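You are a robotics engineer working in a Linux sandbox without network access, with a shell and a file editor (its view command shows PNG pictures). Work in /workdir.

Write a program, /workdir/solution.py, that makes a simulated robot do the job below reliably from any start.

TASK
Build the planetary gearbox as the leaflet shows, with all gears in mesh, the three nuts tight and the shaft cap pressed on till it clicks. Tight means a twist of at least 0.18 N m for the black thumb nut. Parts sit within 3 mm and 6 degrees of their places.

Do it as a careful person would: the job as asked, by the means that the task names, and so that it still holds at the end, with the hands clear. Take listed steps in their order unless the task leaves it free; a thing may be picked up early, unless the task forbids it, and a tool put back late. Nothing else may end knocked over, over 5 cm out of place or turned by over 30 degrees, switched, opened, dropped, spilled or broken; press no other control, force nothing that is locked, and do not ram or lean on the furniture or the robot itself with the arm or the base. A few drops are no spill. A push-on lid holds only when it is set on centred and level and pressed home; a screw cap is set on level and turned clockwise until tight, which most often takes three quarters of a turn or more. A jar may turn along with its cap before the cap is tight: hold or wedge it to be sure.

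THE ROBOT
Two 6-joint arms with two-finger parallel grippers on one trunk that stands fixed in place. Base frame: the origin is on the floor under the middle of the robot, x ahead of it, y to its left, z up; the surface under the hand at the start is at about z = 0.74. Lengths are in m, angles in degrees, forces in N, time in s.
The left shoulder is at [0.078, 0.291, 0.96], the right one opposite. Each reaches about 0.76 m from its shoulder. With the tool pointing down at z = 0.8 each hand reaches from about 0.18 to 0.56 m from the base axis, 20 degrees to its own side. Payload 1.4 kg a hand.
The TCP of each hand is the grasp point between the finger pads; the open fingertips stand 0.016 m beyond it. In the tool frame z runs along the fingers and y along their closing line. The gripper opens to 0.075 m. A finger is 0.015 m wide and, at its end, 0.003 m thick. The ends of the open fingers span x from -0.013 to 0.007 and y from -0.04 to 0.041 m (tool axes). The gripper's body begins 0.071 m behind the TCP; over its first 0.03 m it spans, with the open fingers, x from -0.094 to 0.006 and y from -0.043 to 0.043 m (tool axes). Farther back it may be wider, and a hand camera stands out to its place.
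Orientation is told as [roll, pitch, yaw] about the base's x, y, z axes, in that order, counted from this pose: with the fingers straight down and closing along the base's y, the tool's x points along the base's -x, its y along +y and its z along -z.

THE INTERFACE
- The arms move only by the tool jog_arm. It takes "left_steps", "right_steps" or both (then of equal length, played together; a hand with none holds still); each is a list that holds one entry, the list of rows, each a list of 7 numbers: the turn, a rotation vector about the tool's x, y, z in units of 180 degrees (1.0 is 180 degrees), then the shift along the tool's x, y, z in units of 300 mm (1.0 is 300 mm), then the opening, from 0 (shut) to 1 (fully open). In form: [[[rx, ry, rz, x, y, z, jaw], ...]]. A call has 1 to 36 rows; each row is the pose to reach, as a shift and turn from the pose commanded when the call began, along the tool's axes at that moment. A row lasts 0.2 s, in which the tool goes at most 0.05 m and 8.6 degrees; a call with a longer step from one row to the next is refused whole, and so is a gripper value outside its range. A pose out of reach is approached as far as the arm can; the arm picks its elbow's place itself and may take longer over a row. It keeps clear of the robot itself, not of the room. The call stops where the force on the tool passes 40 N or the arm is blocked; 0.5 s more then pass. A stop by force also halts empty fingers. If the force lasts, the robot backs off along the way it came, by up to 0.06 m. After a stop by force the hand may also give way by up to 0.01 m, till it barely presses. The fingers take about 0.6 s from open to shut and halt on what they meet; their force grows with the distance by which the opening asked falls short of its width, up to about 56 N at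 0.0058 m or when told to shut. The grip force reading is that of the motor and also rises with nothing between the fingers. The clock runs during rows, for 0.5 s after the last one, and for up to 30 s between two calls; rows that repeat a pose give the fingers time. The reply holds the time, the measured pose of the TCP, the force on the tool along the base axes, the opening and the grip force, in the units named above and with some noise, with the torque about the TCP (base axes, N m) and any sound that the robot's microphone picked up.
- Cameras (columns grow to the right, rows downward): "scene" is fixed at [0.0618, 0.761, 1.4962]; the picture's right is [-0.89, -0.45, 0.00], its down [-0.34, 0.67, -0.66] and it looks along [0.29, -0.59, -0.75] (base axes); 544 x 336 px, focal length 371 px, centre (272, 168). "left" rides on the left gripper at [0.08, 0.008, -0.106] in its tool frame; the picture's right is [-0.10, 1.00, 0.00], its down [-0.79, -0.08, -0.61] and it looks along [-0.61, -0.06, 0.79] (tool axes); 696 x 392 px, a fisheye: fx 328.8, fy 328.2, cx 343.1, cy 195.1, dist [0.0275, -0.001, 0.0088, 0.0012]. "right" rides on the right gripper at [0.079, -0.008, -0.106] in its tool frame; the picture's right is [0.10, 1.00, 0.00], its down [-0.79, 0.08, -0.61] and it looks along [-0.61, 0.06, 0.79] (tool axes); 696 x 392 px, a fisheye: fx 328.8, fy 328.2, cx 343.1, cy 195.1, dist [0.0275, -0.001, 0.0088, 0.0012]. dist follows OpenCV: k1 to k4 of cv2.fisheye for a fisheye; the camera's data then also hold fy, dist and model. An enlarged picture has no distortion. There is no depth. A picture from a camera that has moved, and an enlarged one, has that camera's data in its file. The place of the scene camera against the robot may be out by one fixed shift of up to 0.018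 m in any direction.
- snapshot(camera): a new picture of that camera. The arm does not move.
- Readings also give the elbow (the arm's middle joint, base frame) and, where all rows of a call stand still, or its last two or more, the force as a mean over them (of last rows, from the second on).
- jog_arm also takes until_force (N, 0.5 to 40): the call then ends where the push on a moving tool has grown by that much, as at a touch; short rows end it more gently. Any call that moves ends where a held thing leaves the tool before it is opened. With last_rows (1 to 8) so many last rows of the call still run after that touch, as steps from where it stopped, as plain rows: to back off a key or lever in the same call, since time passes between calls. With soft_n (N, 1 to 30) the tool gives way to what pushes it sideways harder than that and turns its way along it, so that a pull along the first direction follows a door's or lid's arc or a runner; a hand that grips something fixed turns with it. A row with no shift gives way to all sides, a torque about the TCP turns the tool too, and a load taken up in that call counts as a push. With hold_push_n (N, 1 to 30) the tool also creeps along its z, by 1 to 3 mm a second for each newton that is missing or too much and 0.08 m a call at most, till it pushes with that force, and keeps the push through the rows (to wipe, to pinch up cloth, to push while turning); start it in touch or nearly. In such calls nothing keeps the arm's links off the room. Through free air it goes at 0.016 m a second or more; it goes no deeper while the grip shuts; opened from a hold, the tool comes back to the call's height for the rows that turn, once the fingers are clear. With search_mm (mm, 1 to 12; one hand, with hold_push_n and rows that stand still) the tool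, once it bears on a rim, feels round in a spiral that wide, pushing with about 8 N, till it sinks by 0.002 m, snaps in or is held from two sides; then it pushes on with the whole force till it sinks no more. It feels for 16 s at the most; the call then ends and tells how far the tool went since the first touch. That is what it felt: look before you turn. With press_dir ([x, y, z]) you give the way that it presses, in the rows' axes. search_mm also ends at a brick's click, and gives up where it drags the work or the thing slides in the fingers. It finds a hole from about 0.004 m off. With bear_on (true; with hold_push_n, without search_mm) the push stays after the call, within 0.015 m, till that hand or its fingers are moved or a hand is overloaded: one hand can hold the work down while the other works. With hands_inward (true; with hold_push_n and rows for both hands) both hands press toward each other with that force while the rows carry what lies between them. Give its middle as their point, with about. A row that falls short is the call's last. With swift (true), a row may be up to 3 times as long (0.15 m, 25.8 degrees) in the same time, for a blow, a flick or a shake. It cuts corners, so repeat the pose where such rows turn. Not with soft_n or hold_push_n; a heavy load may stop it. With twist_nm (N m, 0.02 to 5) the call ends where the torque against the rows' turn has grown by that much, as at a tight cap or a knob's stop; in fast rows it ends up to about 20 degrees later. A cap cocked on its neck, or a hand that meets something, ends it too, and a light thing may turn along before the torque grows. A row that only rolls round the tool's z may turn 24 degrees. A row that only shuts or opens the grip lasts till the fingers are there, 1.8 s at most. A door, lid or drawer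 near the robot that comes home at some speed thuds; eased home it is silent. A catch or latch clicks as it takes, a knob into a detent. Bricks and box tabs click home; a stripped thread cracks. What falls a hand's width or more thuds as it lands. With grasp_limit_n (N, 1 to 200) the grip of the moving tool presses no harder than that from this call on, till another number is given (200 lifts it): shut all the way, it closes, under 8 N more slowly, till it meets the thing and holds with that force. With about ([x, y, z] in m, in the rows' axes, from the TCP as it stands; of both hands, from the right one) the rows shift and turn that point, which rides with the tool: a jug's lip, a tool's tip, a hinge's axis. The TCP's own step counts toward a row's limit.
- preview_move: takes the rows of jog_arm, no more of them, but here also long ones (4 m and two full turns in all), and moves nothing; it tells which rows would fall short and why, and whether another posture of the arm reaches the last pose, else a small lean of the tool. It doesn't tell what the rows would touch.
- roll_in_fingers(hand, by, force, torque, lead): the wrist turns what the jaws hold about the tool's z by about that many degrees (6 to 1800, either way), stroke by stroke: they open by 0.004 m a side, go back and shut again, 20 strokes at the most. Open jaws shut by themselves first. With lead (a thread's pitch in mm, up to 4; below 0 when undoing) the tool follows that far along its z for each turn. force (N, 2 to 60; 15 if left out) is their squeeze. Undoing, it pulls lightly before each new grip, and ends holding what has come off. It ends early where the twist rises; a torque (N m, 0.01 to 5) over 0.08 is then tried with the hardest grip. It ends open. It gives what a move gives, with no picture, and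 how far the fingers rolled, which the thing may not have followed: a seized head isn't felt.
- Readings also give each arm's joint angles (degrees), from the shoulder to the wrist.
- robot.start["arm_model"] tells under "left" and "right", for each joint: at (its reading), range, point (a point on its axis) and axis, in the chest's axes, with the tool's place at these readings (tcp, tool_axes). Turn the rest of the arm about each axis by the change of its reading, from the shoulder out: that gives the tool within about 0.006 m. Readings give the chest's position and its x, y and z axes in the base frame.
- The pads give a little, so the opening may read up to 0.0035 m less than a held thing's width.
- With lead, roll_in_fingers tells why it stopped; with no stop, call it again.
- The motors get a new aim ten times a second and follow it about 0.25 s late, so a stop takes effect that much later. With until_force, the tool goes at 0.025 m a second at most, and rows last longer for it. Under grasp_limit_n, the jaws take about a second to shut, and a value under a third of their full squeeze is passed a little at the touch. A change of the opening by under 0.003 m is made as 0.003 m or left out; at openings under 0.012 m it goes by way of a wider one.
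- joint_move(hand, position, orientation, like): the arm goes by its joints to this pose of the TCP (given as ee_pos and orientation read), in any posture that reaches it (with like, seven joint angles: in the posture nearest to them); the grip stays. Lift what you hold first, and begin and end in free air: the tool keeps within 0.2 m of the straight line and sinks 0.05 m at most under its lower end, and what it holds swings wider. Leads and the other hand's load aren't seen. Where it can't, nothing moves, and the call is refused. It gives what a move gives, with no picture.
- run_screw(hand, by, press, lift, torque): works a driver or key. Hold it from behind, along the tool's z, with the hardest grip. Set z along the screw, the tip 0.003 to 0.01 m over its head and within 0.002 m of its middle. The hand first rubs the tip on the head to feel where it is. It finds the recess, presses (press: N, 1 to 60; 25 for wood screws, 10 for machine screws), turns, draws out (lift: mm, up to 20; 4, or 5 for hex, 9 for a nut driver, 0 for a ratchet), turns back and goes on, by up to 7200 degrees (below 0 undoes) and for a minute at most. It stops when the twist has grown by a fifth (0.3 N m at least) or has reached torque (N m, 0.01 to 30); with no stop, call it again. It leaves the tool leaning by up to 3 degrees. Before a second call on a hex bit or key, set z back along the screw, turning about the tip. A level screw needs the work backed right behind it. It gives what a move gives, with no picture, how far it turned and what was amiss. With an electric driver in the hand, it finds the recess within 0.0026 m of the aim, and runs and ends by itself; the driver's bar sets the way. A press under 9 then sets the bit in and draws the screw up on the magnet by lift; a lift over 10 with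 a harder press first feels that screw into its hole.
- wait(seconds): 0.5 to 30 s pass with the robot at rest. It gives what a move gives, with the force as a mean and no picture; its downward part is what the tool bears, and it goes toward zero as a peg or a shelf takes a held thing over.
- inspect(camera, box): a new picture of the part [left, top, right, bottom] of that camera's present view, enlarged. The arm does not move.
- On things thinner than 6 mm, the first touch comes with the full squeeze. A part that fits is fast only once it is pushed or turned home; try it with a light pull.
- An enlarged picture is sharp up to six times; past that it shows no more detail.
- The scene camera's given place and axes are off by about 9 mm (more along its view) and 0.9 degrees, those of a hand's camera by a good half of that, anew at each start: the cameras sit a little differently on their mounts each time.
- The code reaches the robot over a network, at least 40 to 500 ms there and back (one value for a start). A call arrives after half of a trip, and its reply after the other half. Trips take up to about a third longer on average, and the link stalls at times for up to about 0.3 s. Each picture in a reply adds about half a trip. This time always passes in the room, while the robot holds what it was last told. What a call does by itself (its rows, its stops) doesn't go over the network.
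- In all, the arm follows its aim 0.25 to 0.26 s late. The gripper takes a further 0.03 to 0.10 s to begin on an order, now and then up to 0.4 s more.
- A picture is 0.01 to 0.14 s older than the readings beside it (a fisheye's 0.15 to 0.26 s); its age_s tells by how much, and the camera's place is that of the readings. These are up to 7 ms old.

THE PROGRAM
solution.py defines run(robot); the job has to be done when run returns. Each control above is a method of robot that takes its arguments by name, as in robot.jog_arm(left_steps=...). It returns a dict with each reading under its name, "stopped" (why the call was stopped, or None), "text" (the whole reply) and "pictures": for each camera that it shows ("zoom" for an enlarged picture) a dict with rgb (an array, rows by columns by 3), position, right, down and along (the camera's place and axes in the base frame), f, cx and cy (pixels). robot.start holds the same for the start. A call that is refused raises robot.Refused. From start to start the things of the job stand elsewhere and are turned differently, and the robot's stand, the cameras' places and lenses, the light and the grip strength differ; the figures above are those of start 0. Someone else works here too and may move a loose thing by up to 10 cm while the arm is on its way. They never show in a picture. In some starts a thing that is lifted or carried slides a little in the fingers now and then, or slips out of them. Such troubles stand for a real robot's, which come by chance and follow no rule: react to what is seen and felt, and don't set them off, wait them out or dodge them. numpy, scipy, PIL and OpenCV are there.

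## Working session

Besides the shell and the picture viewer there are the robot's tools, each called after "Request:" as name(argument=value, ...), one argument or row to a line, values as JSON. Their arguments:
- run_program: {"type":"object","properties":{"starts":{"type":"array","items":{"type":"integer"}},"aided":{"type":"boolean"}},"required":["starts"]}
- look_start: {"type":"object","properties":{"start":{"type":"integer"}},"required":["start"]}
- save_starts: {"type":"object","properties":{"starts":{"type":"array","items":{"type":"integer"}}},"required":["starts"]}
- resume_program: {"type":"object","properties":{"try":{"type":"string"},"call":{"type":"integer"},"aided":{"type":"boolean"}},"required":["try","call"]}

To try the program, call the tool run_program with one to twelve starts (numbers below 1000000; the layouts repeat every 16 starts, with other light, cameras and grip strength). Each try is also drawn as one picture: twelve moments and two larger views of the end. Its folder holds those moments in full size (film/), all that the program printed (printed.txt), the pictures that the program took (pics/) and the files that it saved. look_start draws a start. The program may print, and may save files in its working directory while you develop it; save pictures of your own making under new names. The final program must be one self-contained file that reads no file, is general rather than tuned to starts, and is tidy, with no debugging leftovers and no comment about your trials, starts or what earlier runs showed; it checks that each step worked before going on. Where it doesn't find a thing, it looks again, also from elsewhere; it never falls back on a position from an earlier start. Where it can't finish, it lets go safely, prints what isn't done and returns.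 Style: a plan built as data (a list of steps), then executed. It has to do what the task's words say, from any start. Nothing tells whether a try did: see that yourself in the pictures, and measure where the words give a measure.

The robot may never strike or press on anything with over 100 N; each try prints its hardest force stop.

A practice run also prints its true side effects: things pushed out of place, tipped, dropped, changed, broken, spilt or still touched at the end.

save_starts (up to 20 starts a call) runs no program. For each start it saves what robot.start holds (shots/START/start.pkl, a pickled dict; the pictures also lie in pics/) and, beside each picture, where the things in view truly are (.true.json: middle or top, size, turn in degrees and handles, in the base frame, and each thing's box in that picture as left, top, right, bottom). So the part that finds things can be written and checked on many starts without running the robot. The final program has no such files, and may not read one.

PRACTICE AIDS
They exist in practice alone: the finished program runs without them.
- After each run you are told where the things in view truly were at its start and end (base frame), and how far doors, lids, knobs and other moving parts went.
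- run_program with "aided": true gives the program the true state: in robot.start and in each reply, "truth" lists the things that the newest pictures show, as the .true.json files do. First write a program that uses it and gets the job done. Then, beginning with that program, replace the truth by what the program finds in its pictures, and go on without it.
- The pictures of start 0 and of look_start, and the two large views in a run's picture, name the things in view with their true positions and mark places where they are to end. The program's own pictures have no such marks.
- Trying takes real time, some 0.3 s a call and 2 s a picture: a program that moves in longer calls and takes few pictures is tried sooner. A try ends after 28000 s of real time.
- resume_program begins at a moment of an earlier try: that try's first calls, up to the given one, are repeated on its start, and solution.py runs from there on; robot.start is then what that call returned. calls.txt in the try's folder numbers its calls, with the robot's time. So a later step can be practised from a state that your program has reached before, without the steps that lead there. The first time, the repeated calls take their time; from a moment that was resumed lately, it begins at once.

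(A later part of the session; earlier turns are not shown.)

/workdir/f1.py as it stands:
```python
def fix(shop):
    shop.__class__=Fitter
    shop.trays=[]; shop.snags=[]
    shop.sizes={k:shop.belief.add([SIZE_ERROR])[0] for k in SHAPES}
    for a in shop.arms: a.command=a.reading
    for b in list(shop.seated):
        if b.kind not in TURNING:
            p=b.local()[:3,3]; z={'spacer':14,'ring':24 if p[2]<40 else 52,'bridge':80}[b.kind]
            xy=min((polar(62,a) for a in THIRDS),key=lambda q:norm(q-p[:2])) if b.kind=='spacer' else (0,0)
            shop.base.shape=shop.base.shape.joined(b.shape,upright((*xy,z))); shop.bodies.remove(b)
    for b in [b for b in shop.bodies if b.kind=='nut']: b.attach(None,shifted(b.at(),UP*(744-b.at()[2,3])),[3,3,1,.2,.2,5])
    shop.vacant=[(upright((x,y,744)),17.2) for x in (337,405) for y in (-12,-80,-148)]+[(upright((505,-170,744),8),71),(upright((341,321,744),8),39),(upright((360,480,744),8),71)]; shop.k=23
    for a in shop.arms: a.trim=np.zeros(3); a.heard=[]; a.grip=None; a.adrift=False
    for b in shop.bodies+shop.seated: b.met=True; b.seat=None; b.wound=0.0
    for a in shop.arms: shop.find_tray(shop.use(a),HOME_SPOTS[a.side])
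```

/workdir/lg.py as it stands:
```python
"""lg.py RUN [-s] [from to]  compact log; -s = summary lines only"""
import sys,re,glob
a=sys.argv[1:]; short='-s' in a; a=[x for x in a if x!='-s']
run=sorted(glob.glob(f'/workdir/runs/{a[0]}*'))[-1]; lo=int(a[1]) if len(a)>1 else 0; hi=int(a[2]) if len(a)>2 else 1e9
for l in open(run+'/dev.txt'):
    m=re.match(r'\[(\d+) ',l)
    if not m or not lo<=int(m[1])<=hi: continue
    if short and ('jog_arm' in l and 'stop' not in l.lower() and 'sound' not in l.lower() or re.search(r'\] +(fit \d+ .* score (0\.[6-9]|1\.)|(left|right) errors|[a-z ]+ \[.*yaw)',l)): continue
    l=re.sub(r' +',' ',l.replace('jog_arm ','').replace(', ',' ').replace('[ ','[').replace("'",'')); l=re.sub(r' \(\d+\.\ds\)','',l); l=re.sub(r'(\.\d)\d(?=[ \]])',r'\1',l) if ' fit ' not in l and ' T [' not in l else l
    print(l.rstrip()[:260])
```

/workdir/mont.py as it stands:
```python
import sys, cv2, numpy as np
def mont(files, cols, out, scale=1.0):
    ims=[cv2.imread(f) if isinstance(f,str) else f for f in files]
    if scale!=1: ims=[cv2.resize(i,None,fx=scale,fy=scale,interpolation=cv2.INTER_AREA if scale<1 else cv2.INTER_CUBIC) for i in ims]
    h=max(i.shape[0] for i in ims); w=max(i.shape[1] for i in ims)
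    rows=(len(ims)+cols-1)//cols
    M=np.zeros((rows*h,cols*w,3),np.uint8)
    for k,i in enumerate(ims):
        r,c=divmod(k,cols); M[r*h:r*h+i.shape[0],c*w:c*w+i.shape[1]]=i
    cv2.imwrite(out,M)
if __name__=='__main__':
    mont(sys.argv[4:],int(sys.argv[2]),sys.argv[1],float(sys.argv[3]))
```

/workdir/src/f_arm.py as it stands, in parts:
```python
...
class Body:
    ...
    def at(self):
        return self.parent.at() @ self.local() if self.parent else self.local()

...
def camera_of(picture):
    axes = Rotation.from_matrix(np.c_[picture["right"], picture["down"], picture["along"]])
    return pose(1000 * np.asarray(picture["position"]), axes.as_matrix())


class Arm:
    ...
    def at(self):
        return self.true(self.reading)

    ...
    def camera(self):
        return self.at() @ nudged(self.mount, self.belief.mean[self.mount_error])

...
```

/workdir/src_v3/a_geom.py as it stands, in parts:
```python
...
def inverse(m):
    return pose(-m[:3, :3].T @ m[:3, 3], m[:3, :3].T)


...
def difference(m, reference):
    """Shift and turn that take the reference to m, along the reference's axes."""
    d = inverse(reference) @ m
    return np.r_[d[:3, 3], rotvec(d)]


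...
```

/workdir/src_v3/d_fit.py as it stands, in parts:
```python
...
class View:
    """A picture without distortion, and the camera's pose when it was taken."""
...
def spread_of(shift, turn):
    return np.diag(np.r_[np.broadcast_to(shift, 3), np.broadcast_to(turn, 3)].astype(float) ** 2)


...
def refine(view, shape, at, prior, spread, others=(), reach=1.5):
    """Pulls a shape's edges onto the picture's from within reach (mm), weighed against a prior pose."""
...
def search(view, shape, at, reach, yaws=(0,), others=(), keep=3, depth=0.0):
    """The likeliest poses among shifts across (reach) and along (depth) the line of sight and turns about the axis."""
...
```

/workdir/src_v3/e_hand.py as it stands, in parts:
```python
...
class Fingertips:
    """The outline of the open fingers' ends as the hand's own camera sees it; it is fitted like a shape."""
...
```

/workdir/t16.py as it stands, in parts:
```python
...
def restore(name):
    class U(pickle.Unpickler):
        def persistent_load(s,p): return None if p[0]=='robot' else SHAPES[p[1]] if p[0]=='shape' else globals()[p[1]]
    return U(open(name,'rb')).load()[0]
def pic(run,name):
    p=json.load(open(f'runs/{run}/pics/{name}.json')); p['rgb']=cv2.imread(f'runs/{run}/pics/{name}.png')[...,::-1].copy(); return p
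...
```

View /workdir/v/m.png

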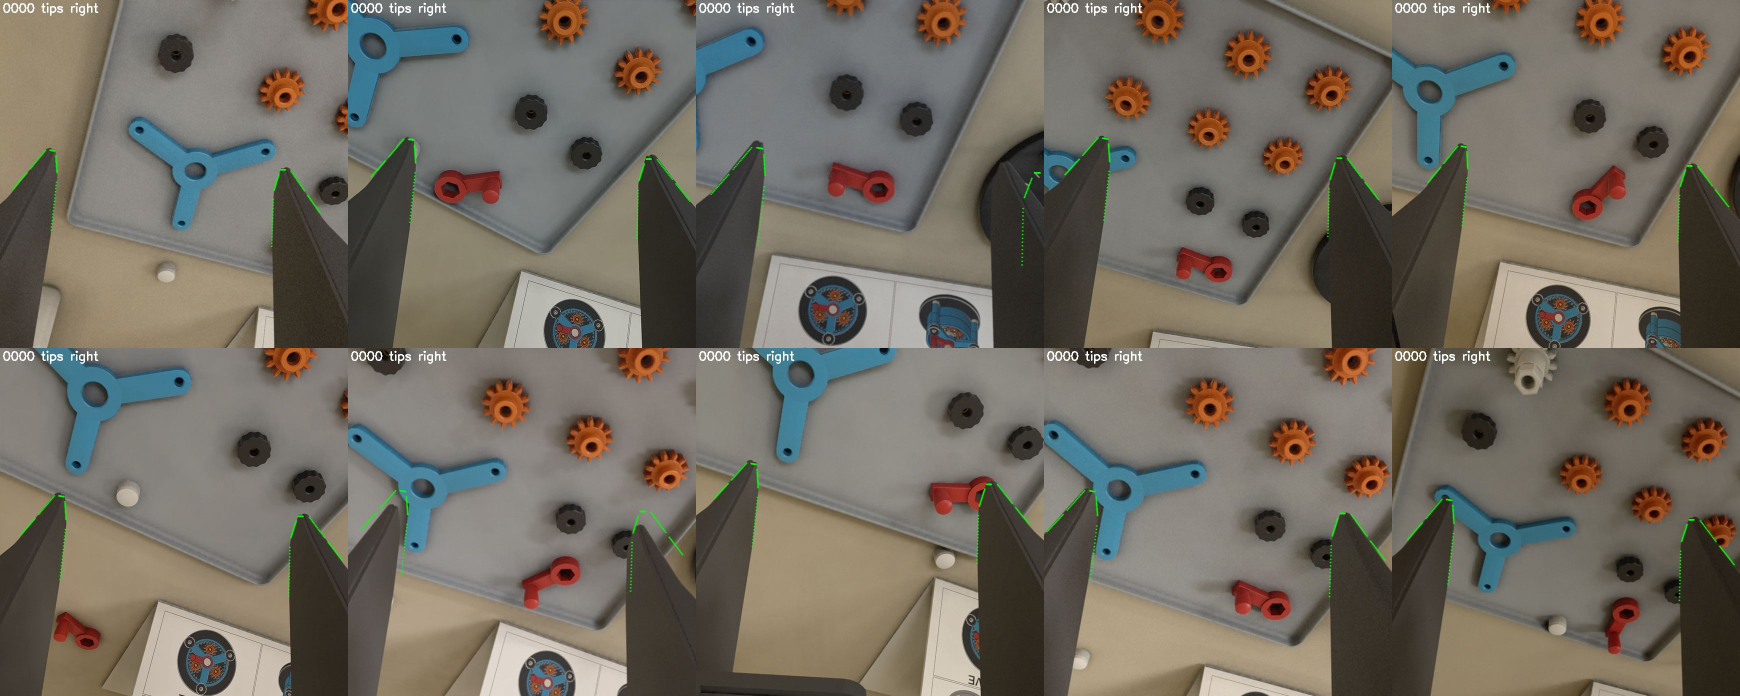

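```bash
cd /workdir && cat > t19.py <<'EOF'
from t16 import *
def tips_views(run):
    shop=restore(sorted(glob.glob(f'runs/{run}/state_00*'))[0]); out=[]
    calls=[l for l in open(f'runs/{run}/dev.txt') if 'mount ' in l and 'errors' not in l]
    zs=sorted(glob.glob(f'runs/{run}/pics/*zoom.json'))
    for arm in (shop.right,shop.left):
        ref=cv2.imread(f'runs/{run}/fits/0000_tips_{arm.side}.jpg')
        best=min(zs[:45],key=lambda z:(lambda im:np.abs(255*(im/255)**.7-ref).mean() if im.shape==ref.shape else 1e9)(cv2.imread(z[:-4]+'png')))
        p=pic(run,os.path.basename(best)[:-5]); arm.reading=camera_of(p)@inverse(arm.mount)
        out.append((arm,View(p['rgb'],p['f'],p['cx'],p['cy'],arm.camera())))
    return shop,out
if __name__=='__main__':
  for run in sorted(os.path.basename(r) for r in glob.glob('runs/033*')):
    shop,vs=tips_views(run)
    for arm,view in vs:
        slopes=shop.belief.slopes(lambda: inverse(arm.camera())@arm.at(),arm.mount_error)
        before=slopes@shop.belief.spread@slopes.T+spread_of((0.5,0.3,0.5),0.8); tips=Fingertips(75)
        fits=[refine(view,tips,at,arm.at(),before,reach=2.5) for at in search(view,tips,arm.at(),20,depth=18,keep=6)]
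        print(run,arm.side,[(round(float(f.score),2),np.round(difference(f.at,arm.at())[:3]).astype(int).tolist()) for f in fits[:4]])
EOF
python t19.py; python lg.py 033_start26 655 730 | grep -vE ' crept| lag |colour' | cut -c1-150 | grep -vE 'fit [0-9]+ . (base|sun) score 0.[6-9]'
```

```text
033_start23 right [(0.79, [-5, -2, 3]), (0.56, [8, 4, -20]), (0.42, [-9, 2, 19]), (0.5, [-8, -3, 13])]
033_start23 left [(0.72, [-6, -3, 5]), (0.56, [3, 4, -14]), (0.72, [-6, -3, 5]), (0.71, [-6, -3, 5])]
033_start24 right [(0.8, [1, 2, 1]), (0.46, [-5, 7, 14]), (0.49, [10, -5, -19]), (0.49, [-5, 0, 15])]
033_start24 left [(0.72, [-2, -6, 1]), (0.73, [-2, -6, 1]), (0.46, [-11, -12, 17]), (0.21, [-8, -6, -5])]
033_start25 right [(0.54, [-2, 2, 3]), (0.51, [0, 3, 2]), (0.58, [10, 7, -19]), (0.52, [-3, 1, 9])]
033_start25 left [(0.8, [-11, -1, 10]), (0.8, [-11, -1, 10]), (0.8, [-11, -1, 10]), (0.43, [1, -6, -13])]
033_start26 right [(0.76, [0, 1, 3]), (0.76, [0, 1, 3]), (0.32, [-11, 7, 18]), (0.76, [0, 1, 3])]
033_start26 left [(0.79, [-6, -1, 6]), (0.79, [-6, -1, 6]), (0.8, [-6, -1, 6]), (0.2, [-11, -1, 2])]
033_start27 right [(0.78, [-4, 4, 6]), (0.78, [-4, 4, 6]), (0.77, [-4, 4, 6]), (0.38, [-7, 3, 6])]
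033_start27 left [(0.69, [5, -3, 3]), (0.34, [10, -7, 26]), (0.19, [18, 1, 1]), (0.69, [5, -3, 3])]
033_start28 right [(0.79, [-1, 2, -2]), (0.79, [-1, 2, -2]), (0.79, [-1, 2, -2]), (0.46, [10, 6, -18])]
033_start28 left [(0.79, [-2, 1, -2]), (0.79, [-2, 1, -2]), (0.56, [7, 7, -19]), (0.22, [-7, 1, -5])]
033_start29 right [(0.43, [-4, -1, 0]), (0.3, [-8, -2, 3]), (0.24, [-21, 8, 22]), (0.2, [-8, 0, -5])]
033_start29 left [(0.42, [-3, 0, 10]), (0.49, [-12, -5, 21]), (0.22, [-8, 0, -1]), (0.42, [-3, 1, 11])]
033_start34 right [(0.72, [5, 0, 7]), (0.73, [5, 0, 7]), (0.24, [0, 0, 3]), (0.25, [0, 0, 3])]
033_start34 left [(0.74, [2, 1, 8]), (0.36, [0, 0, 8]), (0.75, [2, 1, 8]), (0.34, [-2, -2, 19])]
033_start36 right [(0.53, [3, -1, -6]), (0.39, [-1, 1, -3]), (0.54, [3, -1, -6]), (0.38, [-1, 1, -3])]
033_start36 left [(0.73, [5, 2, -4]), (0.48, [-5, -7, 23]), (0.15, [4, -7, 25]), (0.49, [-5, -7, 25])]
033_start37 right [(0.71, [0, 1, -4]), (0.61, [9, 5, -20]), (0.38, [7, -3, -12]), (0.71, [0, 1, -4])]
033_start37 left [(0.77, [0, 0, 0]), (0.15, [-5, 0, -4]), (0.77, [0, 0, 0]), (0.76, [0, 0, 0])]
[655 1564s] right 13 [678.6 -277.5 880.7] [0.5 -44.3 -25.3] F [0.3 -0.1 -1.3] T [-0.01 0.0 0.0] gap 17.7 54.0
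[656 1570s] right 25 [411.9 228.4 885.3] [1.0 -44.8 60.2] F [-3.1 -5.7 -1.1] T [-0.03 0.01 -0.01] gap 17.7 53.5
[657 1572s] right 7 [408.9 230.7 783.3] [1.0 -45.2 60.3] F [-0.2 -1.9 1.0] T [-0.04 -0.03 0.01] gap 17.7 54.1
[658 1574s] right 7 {until_force: 20} [409.7 230.1 767.6] [1.1 -45.2 60.2] F [0.3 0.1 1.0] T [-0.01 0.01 0.02] gap 17.7 54.2
[659 1575s] right 1 [409.7 230.2 767.7] [1.0 -45.2 60.2] F [-0.3 -0.6 -0.4] T [0.01 0.05 0.01] gap 26.7 0.1
[660 1578s] right 13 [409.2 228.9 895.4] [1.0 -45.3 60.3] F [-0.4 -2.2 -1.1] T [-0.01 0.0 0.0] gap 26.7 0.1
[660 1578s] WAY (left 10 34) cost 0.0 None
[661 1584s] right 21 [275.9 -435.8 963.6] [0.2 -0.4 -29.8] F [3.0 -2.2 1.1] T [-0.02 -0.04 0.04] gap 26.7 0.1
[662 1588s] left 15 [414.2 231. 797.9] [1.9 -11.1 12.6] F [-0.8 -0.5 1.5] T [-0.02 0.03 0.0] gap 33.8 0.0
[663 1588s] fit 403 l cap score 0.73 n 213 d [2.18 -2.46 -0.1 0.21 -0.06 0.54] at [413.96 233.53 742.69] yaw 105.5
[664 1591s] left 8 {until_force: 30} [415.1 233.1 762.8] [1.9 -10.9 13.0] F [0.3 1.1 1.6] T [0.0 0.04 0.0] gap 33.8 0.1
[665 1592s] left 1 [415.2 233. 762.7] [1.9 -11.0 13.0] F [0.0 -0.4 0.4] T [0.0 -0.02 0.02] gap 17.7 54.1
[666 1596s] left 13 [415.1 233.6 881.2] [1.9 -10.9 13.0] F [1.0 -0.1 -1.0] T [0.0 -0.02 -0.01] gap 17.7 53.6
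[667 1600s] left 20 [424.3 52.4 886.4] [2.1 -9.2 -82.5] F [-0.9 0.0 1.0] T [0.04 -0.02 0.02] gap 17.7 54.0
[668 1600s] fit 405 l cap score 0.92 n 126 d [-0.14 -0.62 -0.39 0.33 -0.02 0.15] at [418.84 49.97 863.41] yaw 10.3
[668 1600s] miss [0.4 -0.5 9.6 0.0 -0.1 0.2]
[669 1604s] left 6 [424.6 53.2 877.3] [2.0 -9.2 -82.4] F [0.3 -0.2 1.5] T [0.03 0.0 0.04] gap 17.7 53.9
[670 1604s] fit 407 l cap score 0.93 n 125 d [-0.04 -0.34 -0.33 0.17 -0.04 0.1 ] at [418.88 50.7 854. ] yaw 10.4
[670 1604s] miss [0.6 -0.0 0.2 0.1 -0.1 0.2]
[671 1608s] left 9 {until_force: 28} [424.6 52.7 863.2] [1.8 -9.4 -82.4] F [-0.5 -0.9 1.2] T [0.05 0.01 0.0] gap 17.7 54.0
[671 1608s] lower 2.5 [-0.3 -0.1 -0.5 0.0 0.0 0.2]
[672 1608s] fit 409 l cap score 0.81 n 127 d [0.15 1.94 1.69 0.43 0.16 -0.06] at [418.34 52.47 842.05] yaw 10.2
[672 1608s] entered [0.2 0.1 -0.2 0.2 0.2 0.1]
[673 1611s] left 3 {until_force: 28} [424.5 52.7 861.7] [1.8 -9.4 -82.5] F [0.0 -0.5 3.2] T [0.05 0.0 0.02] gap 17.7 54.1
[673 1611s] lower 0.0 [-0.6 0.2 0.9 0.3 0.2 0.1 ]
[674 1612s] left 1 [424.5 53.7 860.1] [1.7 -9.6 -82.3] F [2.5 -2.5 -0.5] T [0.03 0.05 0.01] gap 27.8 0.1
[675 1613s] left 5 [424.4 55. 890. ] [1.7 -9.4 -82.3] F [-0.7 -0.1 -0.7] T [-0.03 0.0 0.02] gap 27.8 0.1
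[676 1613s] fit 411 l cap score 0.65 n 213 d [0.06 0.58 2.82 0.36 -0.01 -1.25] at [418.28 51.62 841.3 ] yaw 8.9
[676 1613s] fit 412 l cap score 0.86 n 211 d [0.3 3.3 7.23 -9.22 0.85 0.67] at [418.04 54.35 845.72] yaw 10.8
[676 1613s] sits cap [0.0 0.6 3.8 -8.9 0.8 -0. ]
[676 1613s] TROUBLE Trouble("the cap doesnt sit in its seat")
[676 1613s] STEP 24 the cap on the shaft 1
[677 1618s] left 11 [419.7 46.2 898.9] [1.5 -0.8 -37.6] F [-4.6 3.4 -1.6] T [0.01 0.01 0.04] gap 27.8 0.1
[678 1618s] WAY (left 10 34) cost 0.0 None
[679 1624s] left 11 [423.7 56.6 895.9] [1.5 -17.9 -81.4] F [3.2 -1.8 1.0] T [0.02 0.01 0.05] gap 33.8 0.1
[680 1624s] fit 414 l cap score 0.77 n 213 d [0.74 2.24 2.74 0.25 0.19 -4.58] at [418.11 54.61 844.85] yaw 6.2
[681 1627s] left 8 {until_force: 30} [424.2 55.9 863.4] [2.2 -17.9 -86.4] F [-2.1 0.3 0.2] T [0.04 -0.01 0.0] gap 33.8 0.1
[682 1628s] left 1 [423.7 55.5 862.8] [2.0 -17.8 -86.3] F [-2.4 1.5 1.0] T [0.04 0.04 0.0] gap 17.5 53.6
[683 1630s] left 4 [422.8 56. 880.5] [1.9 -17.8 -86.3] F [-0.1 0.2 -1.6] T [-0.05 -0.05 0.02] gap 17.5 53.9
[684 1632s] left 8 [425.5 52.1 885.2] [1.7 -9.0 -82.4] F [-3.1 2.4 -0.6] T [0.01 0.0 0.0] gap 17.5 54.2
[685 1632s] fit 416 l cap score 0.34 n 124 d [-0.15 -0.68 -1.04 0.17 -0.13 -0.37] at [420.33 50.38 862.43] yaw 9.8
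[685 1632s] fit 417 l cap score 0.92 n 125 d [-0.29 -2.74 -4.83 10.22 0.21 -0.04] at [420.53 48.33 858.65] yaw 10.1
[685 1632s] miss [2.2 -3.5 3.7 10.0 0.4 -0.0]
[686 1635s] left 7 [423.6 59.2 880.1] [2.5 -19.1 -82.3] F [1.1 0.2 0.6] T [0.01 0.01 0.02] gap 17.5 54.0
[687 1635s] fit 419 l cap score 0.90 n 126 d [0.02 0.49 0.31 0.04 0.03 0.09] at [418.88 50.57 855.42] yaw 10.4
[687 1635s] miss [0.7 -1.6 0.5 0.0 0.0 0.3]
[688 1639s] left 6 [422.5 60.5 878.5] [2.4 -18.8 -82.5] F [1.3 -1.0 0.0] T [0.04 0.04 0.02] gap 17.5 54.3
[689 1639s] fit 421 l cap score 0.90 n 125 d [0.05 0.89 0.62 0.05 -0.03 0.01] at [417.82 52.32 853.49] yaw 10.1
[689 1639s] miss [-0.3 -0.0 -1.4 0.2 0.1 0.0]
[690 1642s] left 9 {until_force: 28} [423.4 60.5 870. ] [2.6 -19.1 -82.7] F [1.5 -0.7 9.1] T [0.0 0.07 0.0] gap 17.5 53.4
[690 1642s] lower 2.5 [-0.7 -0.3 3.2 0.1 -0.0 -0.1]
[691 1644s] left 6 [423.7 60.9 879.2] [2.5 -19.0 -82.6] F [0.6 -0.1 -1.7] T [-0.01 -0.02 0.02] gap 17.5 54.4
[692 1644s] fit 423 l cap score 0.90 n 125 d [0.07 1.09 0.79 0.05 0.04 0.02] at [418.82 52.25 854.08] yaw 10.1
[692 1644s] miss [0.8 -0.1 -0.9 0.1 0.1 0. ]
[693 1648s] left 9 {until_force: 28} [423. 59.6 870. ] [2.7 -19.5 -83.0] F [4.0 -1.4 7.8] T [-0.02 0.06 -0.02] gap 17.5 54.0
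[693 1648s] lower 2.5 [-0.9 -0.8 3.0 -0.2 -0.0 -0.3]
[694 1650s] left 6 [422.6 59.5 880.5] [2.6 -19.4 -83.0] F [1.1 0.0 -2.1] T [0.02 -0.02 -0.01] gap 17.5 53.8
[695 1650s] fit 425 l cap score 0.85 n 126 d [0.11 1.39 0.97 -0.02 -0.08 0.15] at [418.08 51.63 855.4 ] yaw 9.9
[695 1650s] miss [0.2 -0.6 0.2 -0.3 -0. -0.1]
[696 1654s] left 10 {until_force: 28} [423.1 61.8 870.1] [2.9 -19.7 -83.0] F [2.5 -1.5 7.2] T [0.0 0.06 0.01] gap 17.5 54.1
[696 1654s] lower 2.5 [0.0 1.3 3.1 -0.4 -0.3 -0.0]
[697 1656s] left 6 [423. 61.5 880.6] [2.5 -19.4 -83.0] F [0.2 -0.7 -1.2] T [-0.02 0.0 0.0] gap 17.5 54.3
[698 1656s] fit 427 l cap score 0.91 n 127 d [0.09 1.44 0.99 0. -0.04 0.13] at [418.14 52.96 855.7 ] yaw 10.0
[698 1656s] miss [0.4 0.5 0.5 -0.3 -0.0 -0.0]
[699 1660s] left 10 {until_force: 28} [424. 58.4 870. ] [2.7 -19.6 -83.1] F [2.3 -1.5 7.4] T [0.01 0.09 -0.04] gap 17.5 54.0
[699 1660s] lower 2.5 [0.0 -2.2 3.0 -0.3 -0.1 -0.1]
[700 1662s] left 6 [424. 58.6 881.6] [2.6 -19.5 -83.1] F [4.4 -2.0 -0.5] T [0.02 0.04 -0.05] gap 17.5 54.3
[701 1662s] fit 429 l cap score 0.91 n 126 d [0.1 1.09 0.78 0. -0.01 0.05] at [419.5 50.2 856.31] yaw 10.0
[701 1662s] miss [1.5 -2.0 1.3 -0.4 -0.0 0.0]
[702 1665s] left 6 [422.7 60.7 880.2] [2.4 -19.4 -82.9] F [1.9 -1.1 0.7] T [0.01 0.05 -0.02] gap 17.5 54.0
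[703 1665s] fit 431 l cap score 0.86 n 127 d [0.11 1.57 1.12 -0.01 -0. -0.01] at [417.7 52.19 855.49] yaw 10.1
[703 1665s] miss [-0.1 -0.3 0.2 -0.2 0.1 0.0]
[704 1669s] left 10 {until_force: 28} [425.1 61. 869.9] [2.4 -19.3 -82.9] F [-5.7 2.7 5.5] T [-0.08 -0.02 -0.06] gap 17.5 54.5
[704 1669s] lower 2.5 [1.3 -0.1 2.9 -0.0 0.0 0.0]
[705 1669s] fit 433 l cap score 0.88 n 125 d [0.18 0.77 0.59 -0.01 -0.1 0. ] at [420.94 51.13 845.24] yaw 10.1
[705 1669s] entered [2.5 -1.4 3.3 -0.3 -0.0 0.0]
[706 1672s] left 3 {until_force: 28} [424.9 60.1 869.7] [2.8 -19.6 -83.1] F [3.4 -1.0 8.5] T [-0.01 0.11 -0.01] gap 17.5 53.8
[706 1672s] lower 0.0 [0.9 -1.8 5.6 -0.4 -0.3 -0.0]
[707 1680s] left 36 {until_force: 28} [425.1 59.8 869.8] [2.9 -19.7 -82.6] F [1.0 -1.2 8.0] T [0.0 0.09 0.04] gap 17.5 54.2
[708 1681s] left 1 {until_force: 28} [425. 59.7 869.8] [2.9 -19.7 -82.6] F [2.1 -1.0 8.0] T [0.0 0.08 0.02] gap 17.5 53.7
[708 1681s] lower 0.0 [1.1 -2.2 5.7 -0.5 -0.4 0.4]
[709 1682s] left 1 [424.5 60.4 866.8] [2.6 -19.2 -82.8] F [0.5 -0.5 1.1] T [-0.06 0.08 0.02] gap 27.5 0.2
[710 1683s] left 5 [424.4 60.6 891.1] [2.4 -19.2 -82.8] F [0.0 0.0 -0.9] T [-0.03 0.0 0.03] gap 27.5 0.0
[711 1683s] fit 435 l cap score 0.14 n 213 d [0. 1.13 0.19 -0.04 -0.02 0.09] at [417.99 52.18 838.88] yaw 10.2
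[711 1683s] fit 436 l cap score 0.48 n 213 d [-3.42 7.44 -4.91 -5.73 -1.54 -8.9 ] at [413.51 57.79 833.77] yaw 1.2
[712 1688s] left 11 [402.1 58.7 964.1] [2.3 -10.6 -37.7] F [-2.4 1.6 -1.7] T [-0.02 -0.01 -0.02] gap 27.5 0.2
[713 1688s] fit 437 l cap score 0.27 n 213 d [-0.32 0.82 1.25 0.01 -0.02 0.02] at [417.73 51.82 839.94] yaw 10.1
[713 1688s] fit 438 l cap score 0.38 n 144 d [-0.07 2.04 -6.08 -2.95 2.2 2.51] at [417.75 53.05 832.6 ] yaw 12.6
[714 1692s] left 11 [406.4 37.6 963.5] [0.8 -12.0 22.8] F [-2.6 1.5 -1.2] T [-0.06 -0.01 -0.01] gap 27.5 0.1
[715 1692s] fit 439 l cap score 0.30 n 213 d [-1.65 0.62 1.98 0.01 -0.02 0.76] at [416.45 51.4 840.67] yaw 10.9
[715 1692s] fit 440 l cap score 0.48 n 159 d [-3.91 1.67 -6.15 1.56 -1.53 -7.36] at [414.04 52.02 832.54] yaw 2.7
[716 1698s] left 22 [418.8 74. 962. ] [1.9 -8.4 -97.1] F [3.7 -3.0 1.1] T [0.0 0.0 -0.01] gap 27.5 0.1
[717 1698s] fit 441 l cap score 0.26 n 214 d [0.05 1.6 2.34 0.01 0. -0.36] at [417.96 52.66 841.03] yaw 9.7
[717 1698s] fit 442 l cap score 0.41 n 199 d [6.49 2.63 -0.81 -0.06 -1.37 5.24] at [424.11 54.79 837.87] yaw 15.3
[718 1704s] left 21 [267.7 442.6 962.9] [1.8 0.0 27.1] F [-3.0 -0.5 0.1] T [-0.01 -0.05 -0.03] gap 27.5 0.1
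[719 1708s] right 18 [393.1 36.7 963.2] [1.2 -15.9 44.5] F [-2.7 -2.8 -1.0] T [-0.04 -0.01 -0.06] gap 26.7 0.1
[720 1708s] fit 443 r cap score 0.29 n 213 d [0.06 -0.96 -0.27 -0.12 -0.08 -0.09] at [418.41 50.13 838.42] yaw 10.0
[720 1708s] fit 444 r cap score 0.47 n 127 d [-0.39 -3.71 -8.73 4.28 0.19 -1.13] at [418.45 47.33 829.96] yaw 9.0
[721 1712s] right 13 [426.8 4.4 954.5] [0.0 -26.7 104.6] F [-3.5 -2.2 -0.6] T [-0.01 -0.03 -0.03] gap 26.7 0.1
[723 1712s] fit 445 r cap score 0.27 n 213 d [1.31 -1.81 1.02 -0.09 -0.02 -0.7 ] at [419.79 49.52 839.7 ] yaw 9.4
[723 1712s] fit 446 r cap score 0.48 n 118 d [-2.73 -2.64 -10.12 2.06 -6.47 0.77] at [415.95 47.98 828.57] yaw 10.9
[724 1719s] right 22 [374.1 74.4 955.3] [0.8 -23.9 -15.2] F [-1.2 -4.8 -1.7] T [0.01 0.03 0.02] gap 26.7 0.1
[725 1719s] fit 447 r cap score 0.30 n 214 d [-3.91 1.01 2.69 0.07 -0.02 -0.04] at [414.16 51.38 841.38] yaw 10.0
[725 1719s] fit 448 r cap score 0.39 n 214 d [-8.3 8.2 -2.45 -0.13 -3.74 1.35] at [408.57 57.69 836.23] yaw 11.4
[725 1719s] TROUBLE Trouble("the cap doesnt sit in its seat")
[725 1719s] STEP 24 the cap on the shaft 2
[726 1723s] right 13 [402.5 46.4 895.9] [0.9 -10.5 44.7] F [-4.9 -4.2 -0.8] T [0.0 -0.03 -0.02] gap 26.7 0.0
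[728 1729s] right 18 [277. -434.1 964.7] [0.1 -0.6 -29.9] F [0.0 1.2 0.4] T [0.01 0.04 -0.01] gap 26.7 0.0
[729 1732s] left 12 [349.8 60.5 955.8] [1.4 -11.3 -12.8] F [-2.5 2.0 -1.2] T [-0.01 0.01 -0.06] gap 27.5 0.1
```

```bash
cd /workdir && d=runs/033_start26/fits; python mont.py v/m.png 4 0.65 $d/0407* $d/0409* $d/0412* $d/0414* $d/0421* $d/0433* $d/0435* $d/0437*; python lg.py 033_start26 668 712 | grep -E 'fit [0-9]+ . (base|sun)' | cut -c1-150
```

```text
[668 1600s] fit 404 l base score 0.70 n 1467 d [0.52 0.16 0.14 -0.05 -0.05 0.21] at [418.5 50.46 739.11] yaw -19.9
[670 1604s] fit 406 l base score 0.70 n 1517 d [0.05 0.53 -0.19 -0.06 -0.01 0.1 ] at [418.25 50.92 738.82] yaw -19.8
[672 1608s] fit 408 l base score 0.70 n 1581 d [0. 0.65 -0.06 -0.04 -0.04 0.03] at [418.3 51.28 738.96] yaw -19.9
[676 1613s] fit 410 l base score 0.70 n 1475 d [0.5 -0.31 0.49 -0.02 -0.1 0.01] at [418.55 50.53 739.47] yaw -19.9
[678 1618s] fit 413 l base score 0.70 n 1716 d [-0.61 0.11 -0.1 -0.09 0. 0.02] at [417.35 51.22 739.07] yaw -19.9
[685 1632s] fit 415 l base score 0.70 n 1479 d [0.34 -2.16 -0.03 -0.06 -0.08 -0.21] at [417.37 49.04 739.17] yaw -20.0
[687 1635s] fit 418 l base score 0.72 n 1422 d [0.05 1.12 -0.12 -0.02 0.05 0.09] at [418.11 51.53 739.05] yaw -19.8
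[689 1639s] fit 420 l base score 0.71 n 1465 d [0.3 0.62 0.26 -0.03 -0. 0.03] at [418.42 51.35 739.42] yaw -19.9
[692 1644s] fit 422 l base score 0.71 n 1459 d [0.1 -0.89 0.46 -0.04 -0.02 -0.03] at [417.93 50.23 739.62] yaw -19.9
[695 1650s] fit 424 l base score 0.71 n 1454 d [-0.21 -0.62 0.32 -0. -0.02 -0.11] at [417.59 50.3 739.5 ] yaw -20.0
[698 1656s] fit 426 l base score 0.71 n 1465 d [0.22 0.1 0.17 -0. -0.03 0.04] at [417.99 50.67 739.35] yaw -19.9
[701 1662s] fit 428 l base score 0.70 n 1438 d [-0.22 -0.35 0.1 0.01 -0.01 -0.12] at [417.49 50.41 739.29] yaw -20.0
[703 1665s] fit 430 l base score 0.71 n 1435 d [0.32 0.6 0.12 -0.01 -0.02 0.08] at [418.16 51.03 739.31] yaw -19.9
[705 1669s] fit 432 l base score 0.71 n 1447 d [-0.13 0.57 -0.89 -0. 0.11 0.05] at [417.95 51.38 738.3 ] yaw -19.9
[711 1683s] fit 434 l base score 0.71 n 1398 d [0.25 -0.31 0.69 -0.04 -0.07 0.02] at [418.32 50.57 739.86] yaw -19.9
```

View /workdir/v/m.png

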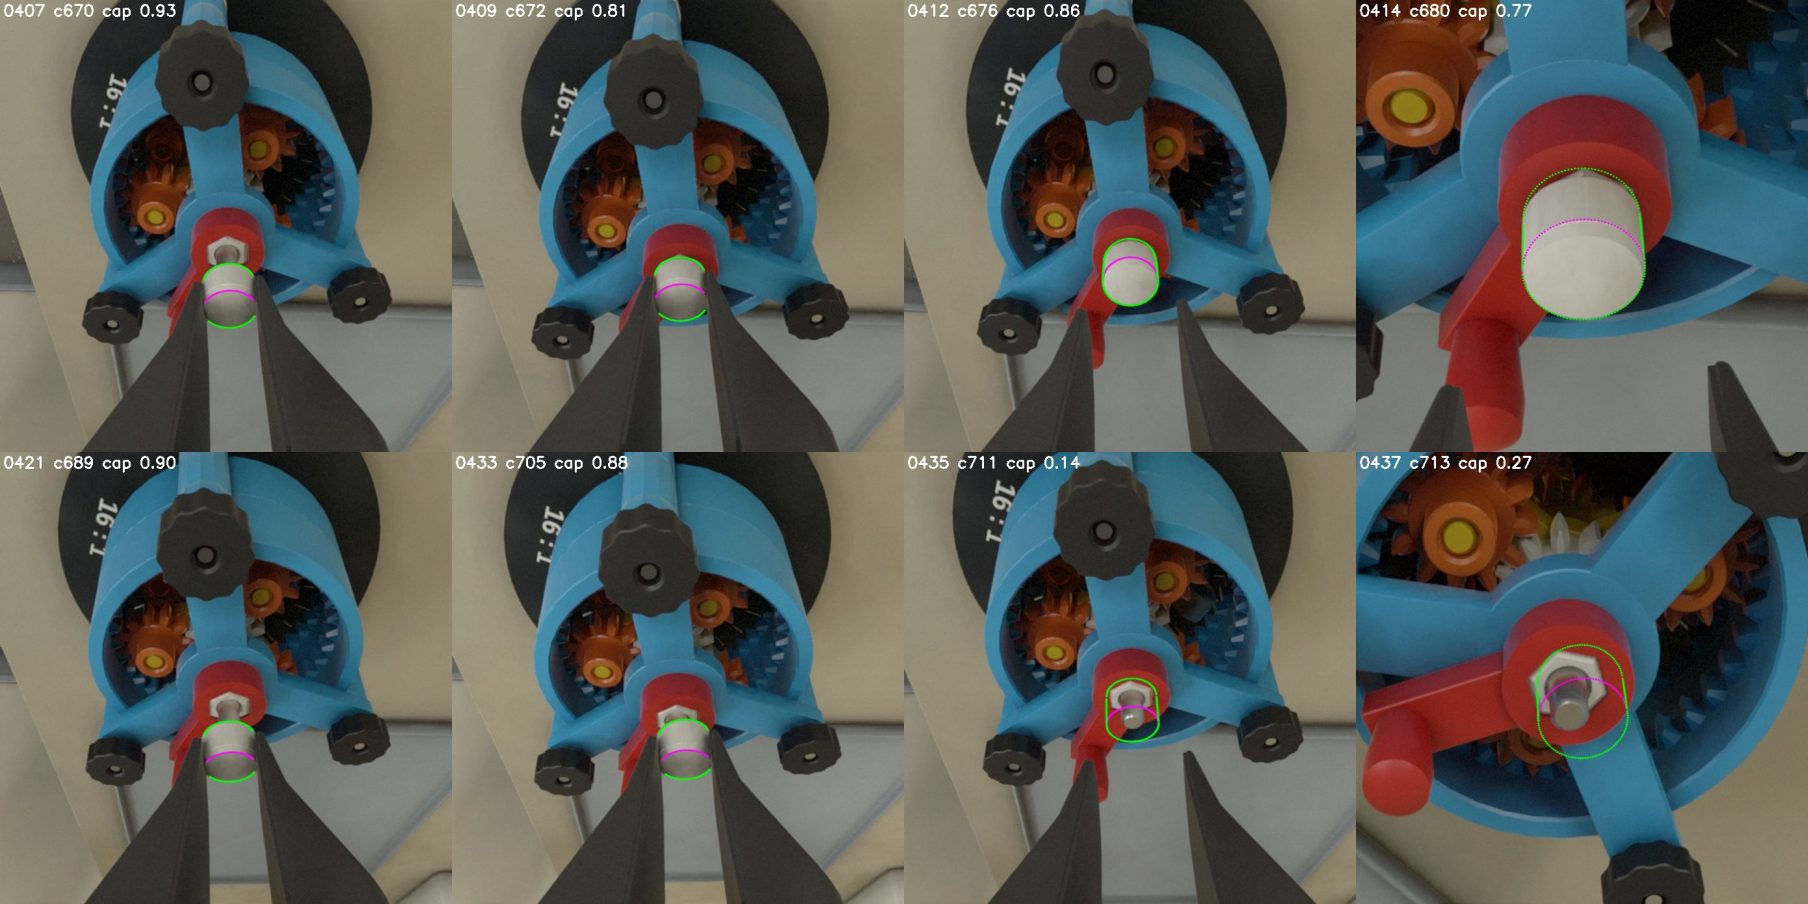

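```bash
cd /workdir && cat > t20.py <<'EOF'
import glob,re,sys,collections,numpy as np
rows=collections.defaultdict(list)
for f in sorted(glob.glob(f'/workdir/runs/{sys.argv[1]}*/dev.txt')):
    step=None;F=None;last=None
    for l in open(f):
        m=re.search(r'STEP (\d+) (.*)',l)
        if m: step=re.sub(r' \d$','',m[2].strip())
        m=re.search(r' F \[([^\]]*)\]',l)
        if m: F=[float(x) for x in m[1].split(',')]
        if ' miss ' in l: last='miss'
        m=re.search(r'lower (\S+) \[([^\]]*)\]',l)
        if m:
            d=[float(x) for x in m[2].split()]; rows[step,'enter' if last=='miss' else 'down'].append((d[2],F[2])); last=None
for k,v in rows.items(): 
    v=sorted(v); ok=[x for x in v if x[0]<1.6 and x[1]<4]
    print(k,len(v),'calm',len(ok),'| other',' '.join('%.1f/%.0f'%x for x in v if x not in ok))
EOF
python t20.py 033; ls runs/033_start26/film; python mont.py v/m.png 2 1.5 runs/033_start26/film/06* runs/033_start26/film/11*
```

```text
('a spacer on a post', 'enter') 31 calm 30 | other 5.3/15
('a spacer on a post', 'down') 30 calm 28 | other 1.6/1 1.9/1
('the red carrier on the shaft', 'enter') 10 calm 10 | other 
('the red carrier on the shaft', 'down') 10 calm 9 | other 2.1/1
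('the lower ring gear', 'enter') 10 calm 10 | other 
('the lower ring gear', 'down') 10 calm 8 | other 1.7/1 2.3/0
('a lower planet', 'enter') 35 calm 25 | other 1.6/3 1.7/-0 3.1/8 3.9/19 4.2/10 4.9/18 4.9/14 4.9/18 5.0/17 5.0/21
('a lower planet', 'down') 28 calm 25 | other 2.4/2 2.9/1 7.2/10
('the yellow carrier', 'enter') 9 calm 9 | other 
('the yellow carrier', 'down') 9 calm 8 | other 2.8/1
('the upper ring gear', 'enter') 9 calm 9 | other 
('the upper ring gear', 'down') 9 calm 8 | other 2.5/0
('an upper planet', 'enter') 27 calm 26 | other -1.7/11
('an upper planet', 'down') 27 calm 21 | other -0.1/4 1.7/1 1.8/1 2.0/2 2.1/14 2.1/1
('the sun gear', 'enter') 9 calm 9 | other 
('the sun gear', 'down') 10 calm 7 | other 2.2/0 2.3/1 3.2/1
('the bridge', 'enter') 10 calm 9 | other 3.8/5
('the bridge', 'down') 9 calm 3 | other -0.5/4 0.0/4 0.2/4 1.6/-0 1.7/1 2.7/0
('a nut on a post', 'enter') 27 calm 24 | other -1.1/4 -1.0/4 1.6/2
('the crank', 'enter') 26 calm 9 | other 5.5/12 5.7/13 5.8/11 5.8/12 5.9/12 6.0/11 6.1/12 6.1/13 6.2/12 6.2/12 6.4/9 6.4/12 6.5/12 6.5/13 6.6/11 6.8/13 7.0/13
('the crank', 'down') 9 calm 9 | other 
('the cap on the shaft', 'enter') 16 calm 9 | other 2.1/3 2.9/6 3.0/7 3.1/8 3.2/7 3.3/9 4.0/12
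('the cap on the shaft', 'down') 12 calm 6 | other 0.4/4 0.8/5 1.7/1 2.6/1 5.7/8 5.7/8
00_0s.png
01_69s.png
02_129s.png
03_259s.png
04_516s.png
05_715s.png
06_982s.png
07_1214s.png
08_1672s.png
09_2280s.png
10_2528s.png
11_2854s.png
```

View /workdir/v/m.png

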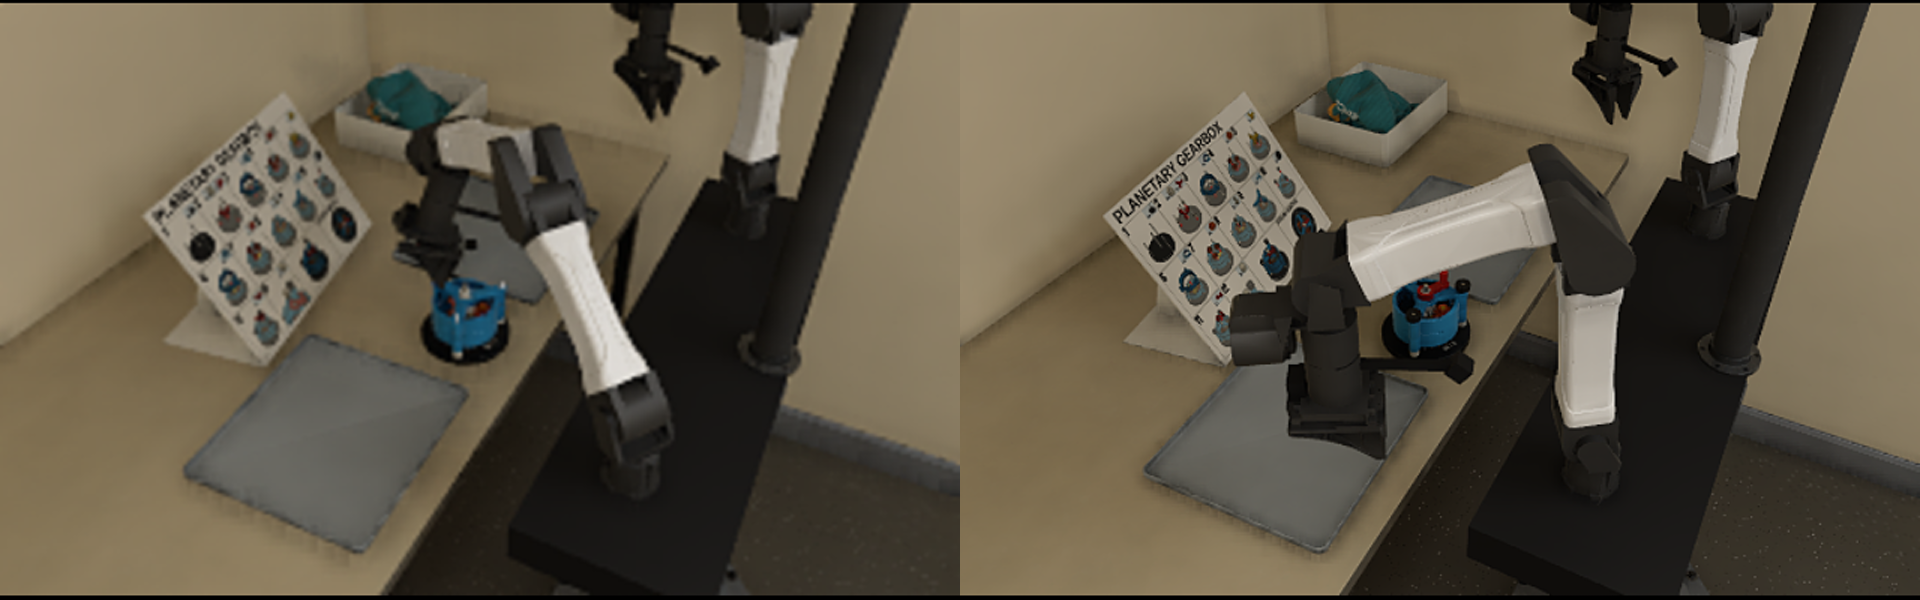

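```bash
cd /workdir && ls && wc -l src/*.py && cat cfg.py && ls runs | tail -20
```

```text
__pycache__
build.py
cfg.py
dev.py
e1.py
ed.py
f1.py
gv.py
hooks.py
lg.py
load.py
m_collect.py
m_dev.py
m_survey.py
m_wig.py
m_x.py
mem.log
mk.py
mont.py
pics
runs
shots
solution.py
src
src_v1
src_v2
src_v3
start0
t1.py
t10.py
t11.py
t12.py
t13.py
t14.py
t15.py
t16.py
t17.py
t18.py
t19.py
t2.py
t20.py
t3.py
t4.py
t5.py
t6.py
t7.py
t8.py
t9.py
v
x1.py
x2.py
x3.py
x4.py
x5.py
x6.py
x_cap.py
z_main.py
   83 src/a_geom.py
  147 src/b_shape.py
   68 src/c_parts.py
  189 src/d_fit.py
   86 src/e_hand.py
  281 src/f_arm.py
   82 src/g_spots.py
  231 src/h_scene.py
  100 src/i_ways.py
  281 src/j_work.py
   94 src/k_fasten.py
   57 src/m_plan.py
 1699 total
attempts=8
if t0>1: resume='014_start16/state_15_c337.pkl'; fix='f1.py'
026_start16
027_start19
027_start20
027_start21
027_start22
028_start16
029_start19
030_start19
031_start16
032_start16
033_start23
033_start24
033_start25
033_start26
033_start27
033_start28
033_start29
033_start34
033_start36
033_start37
```

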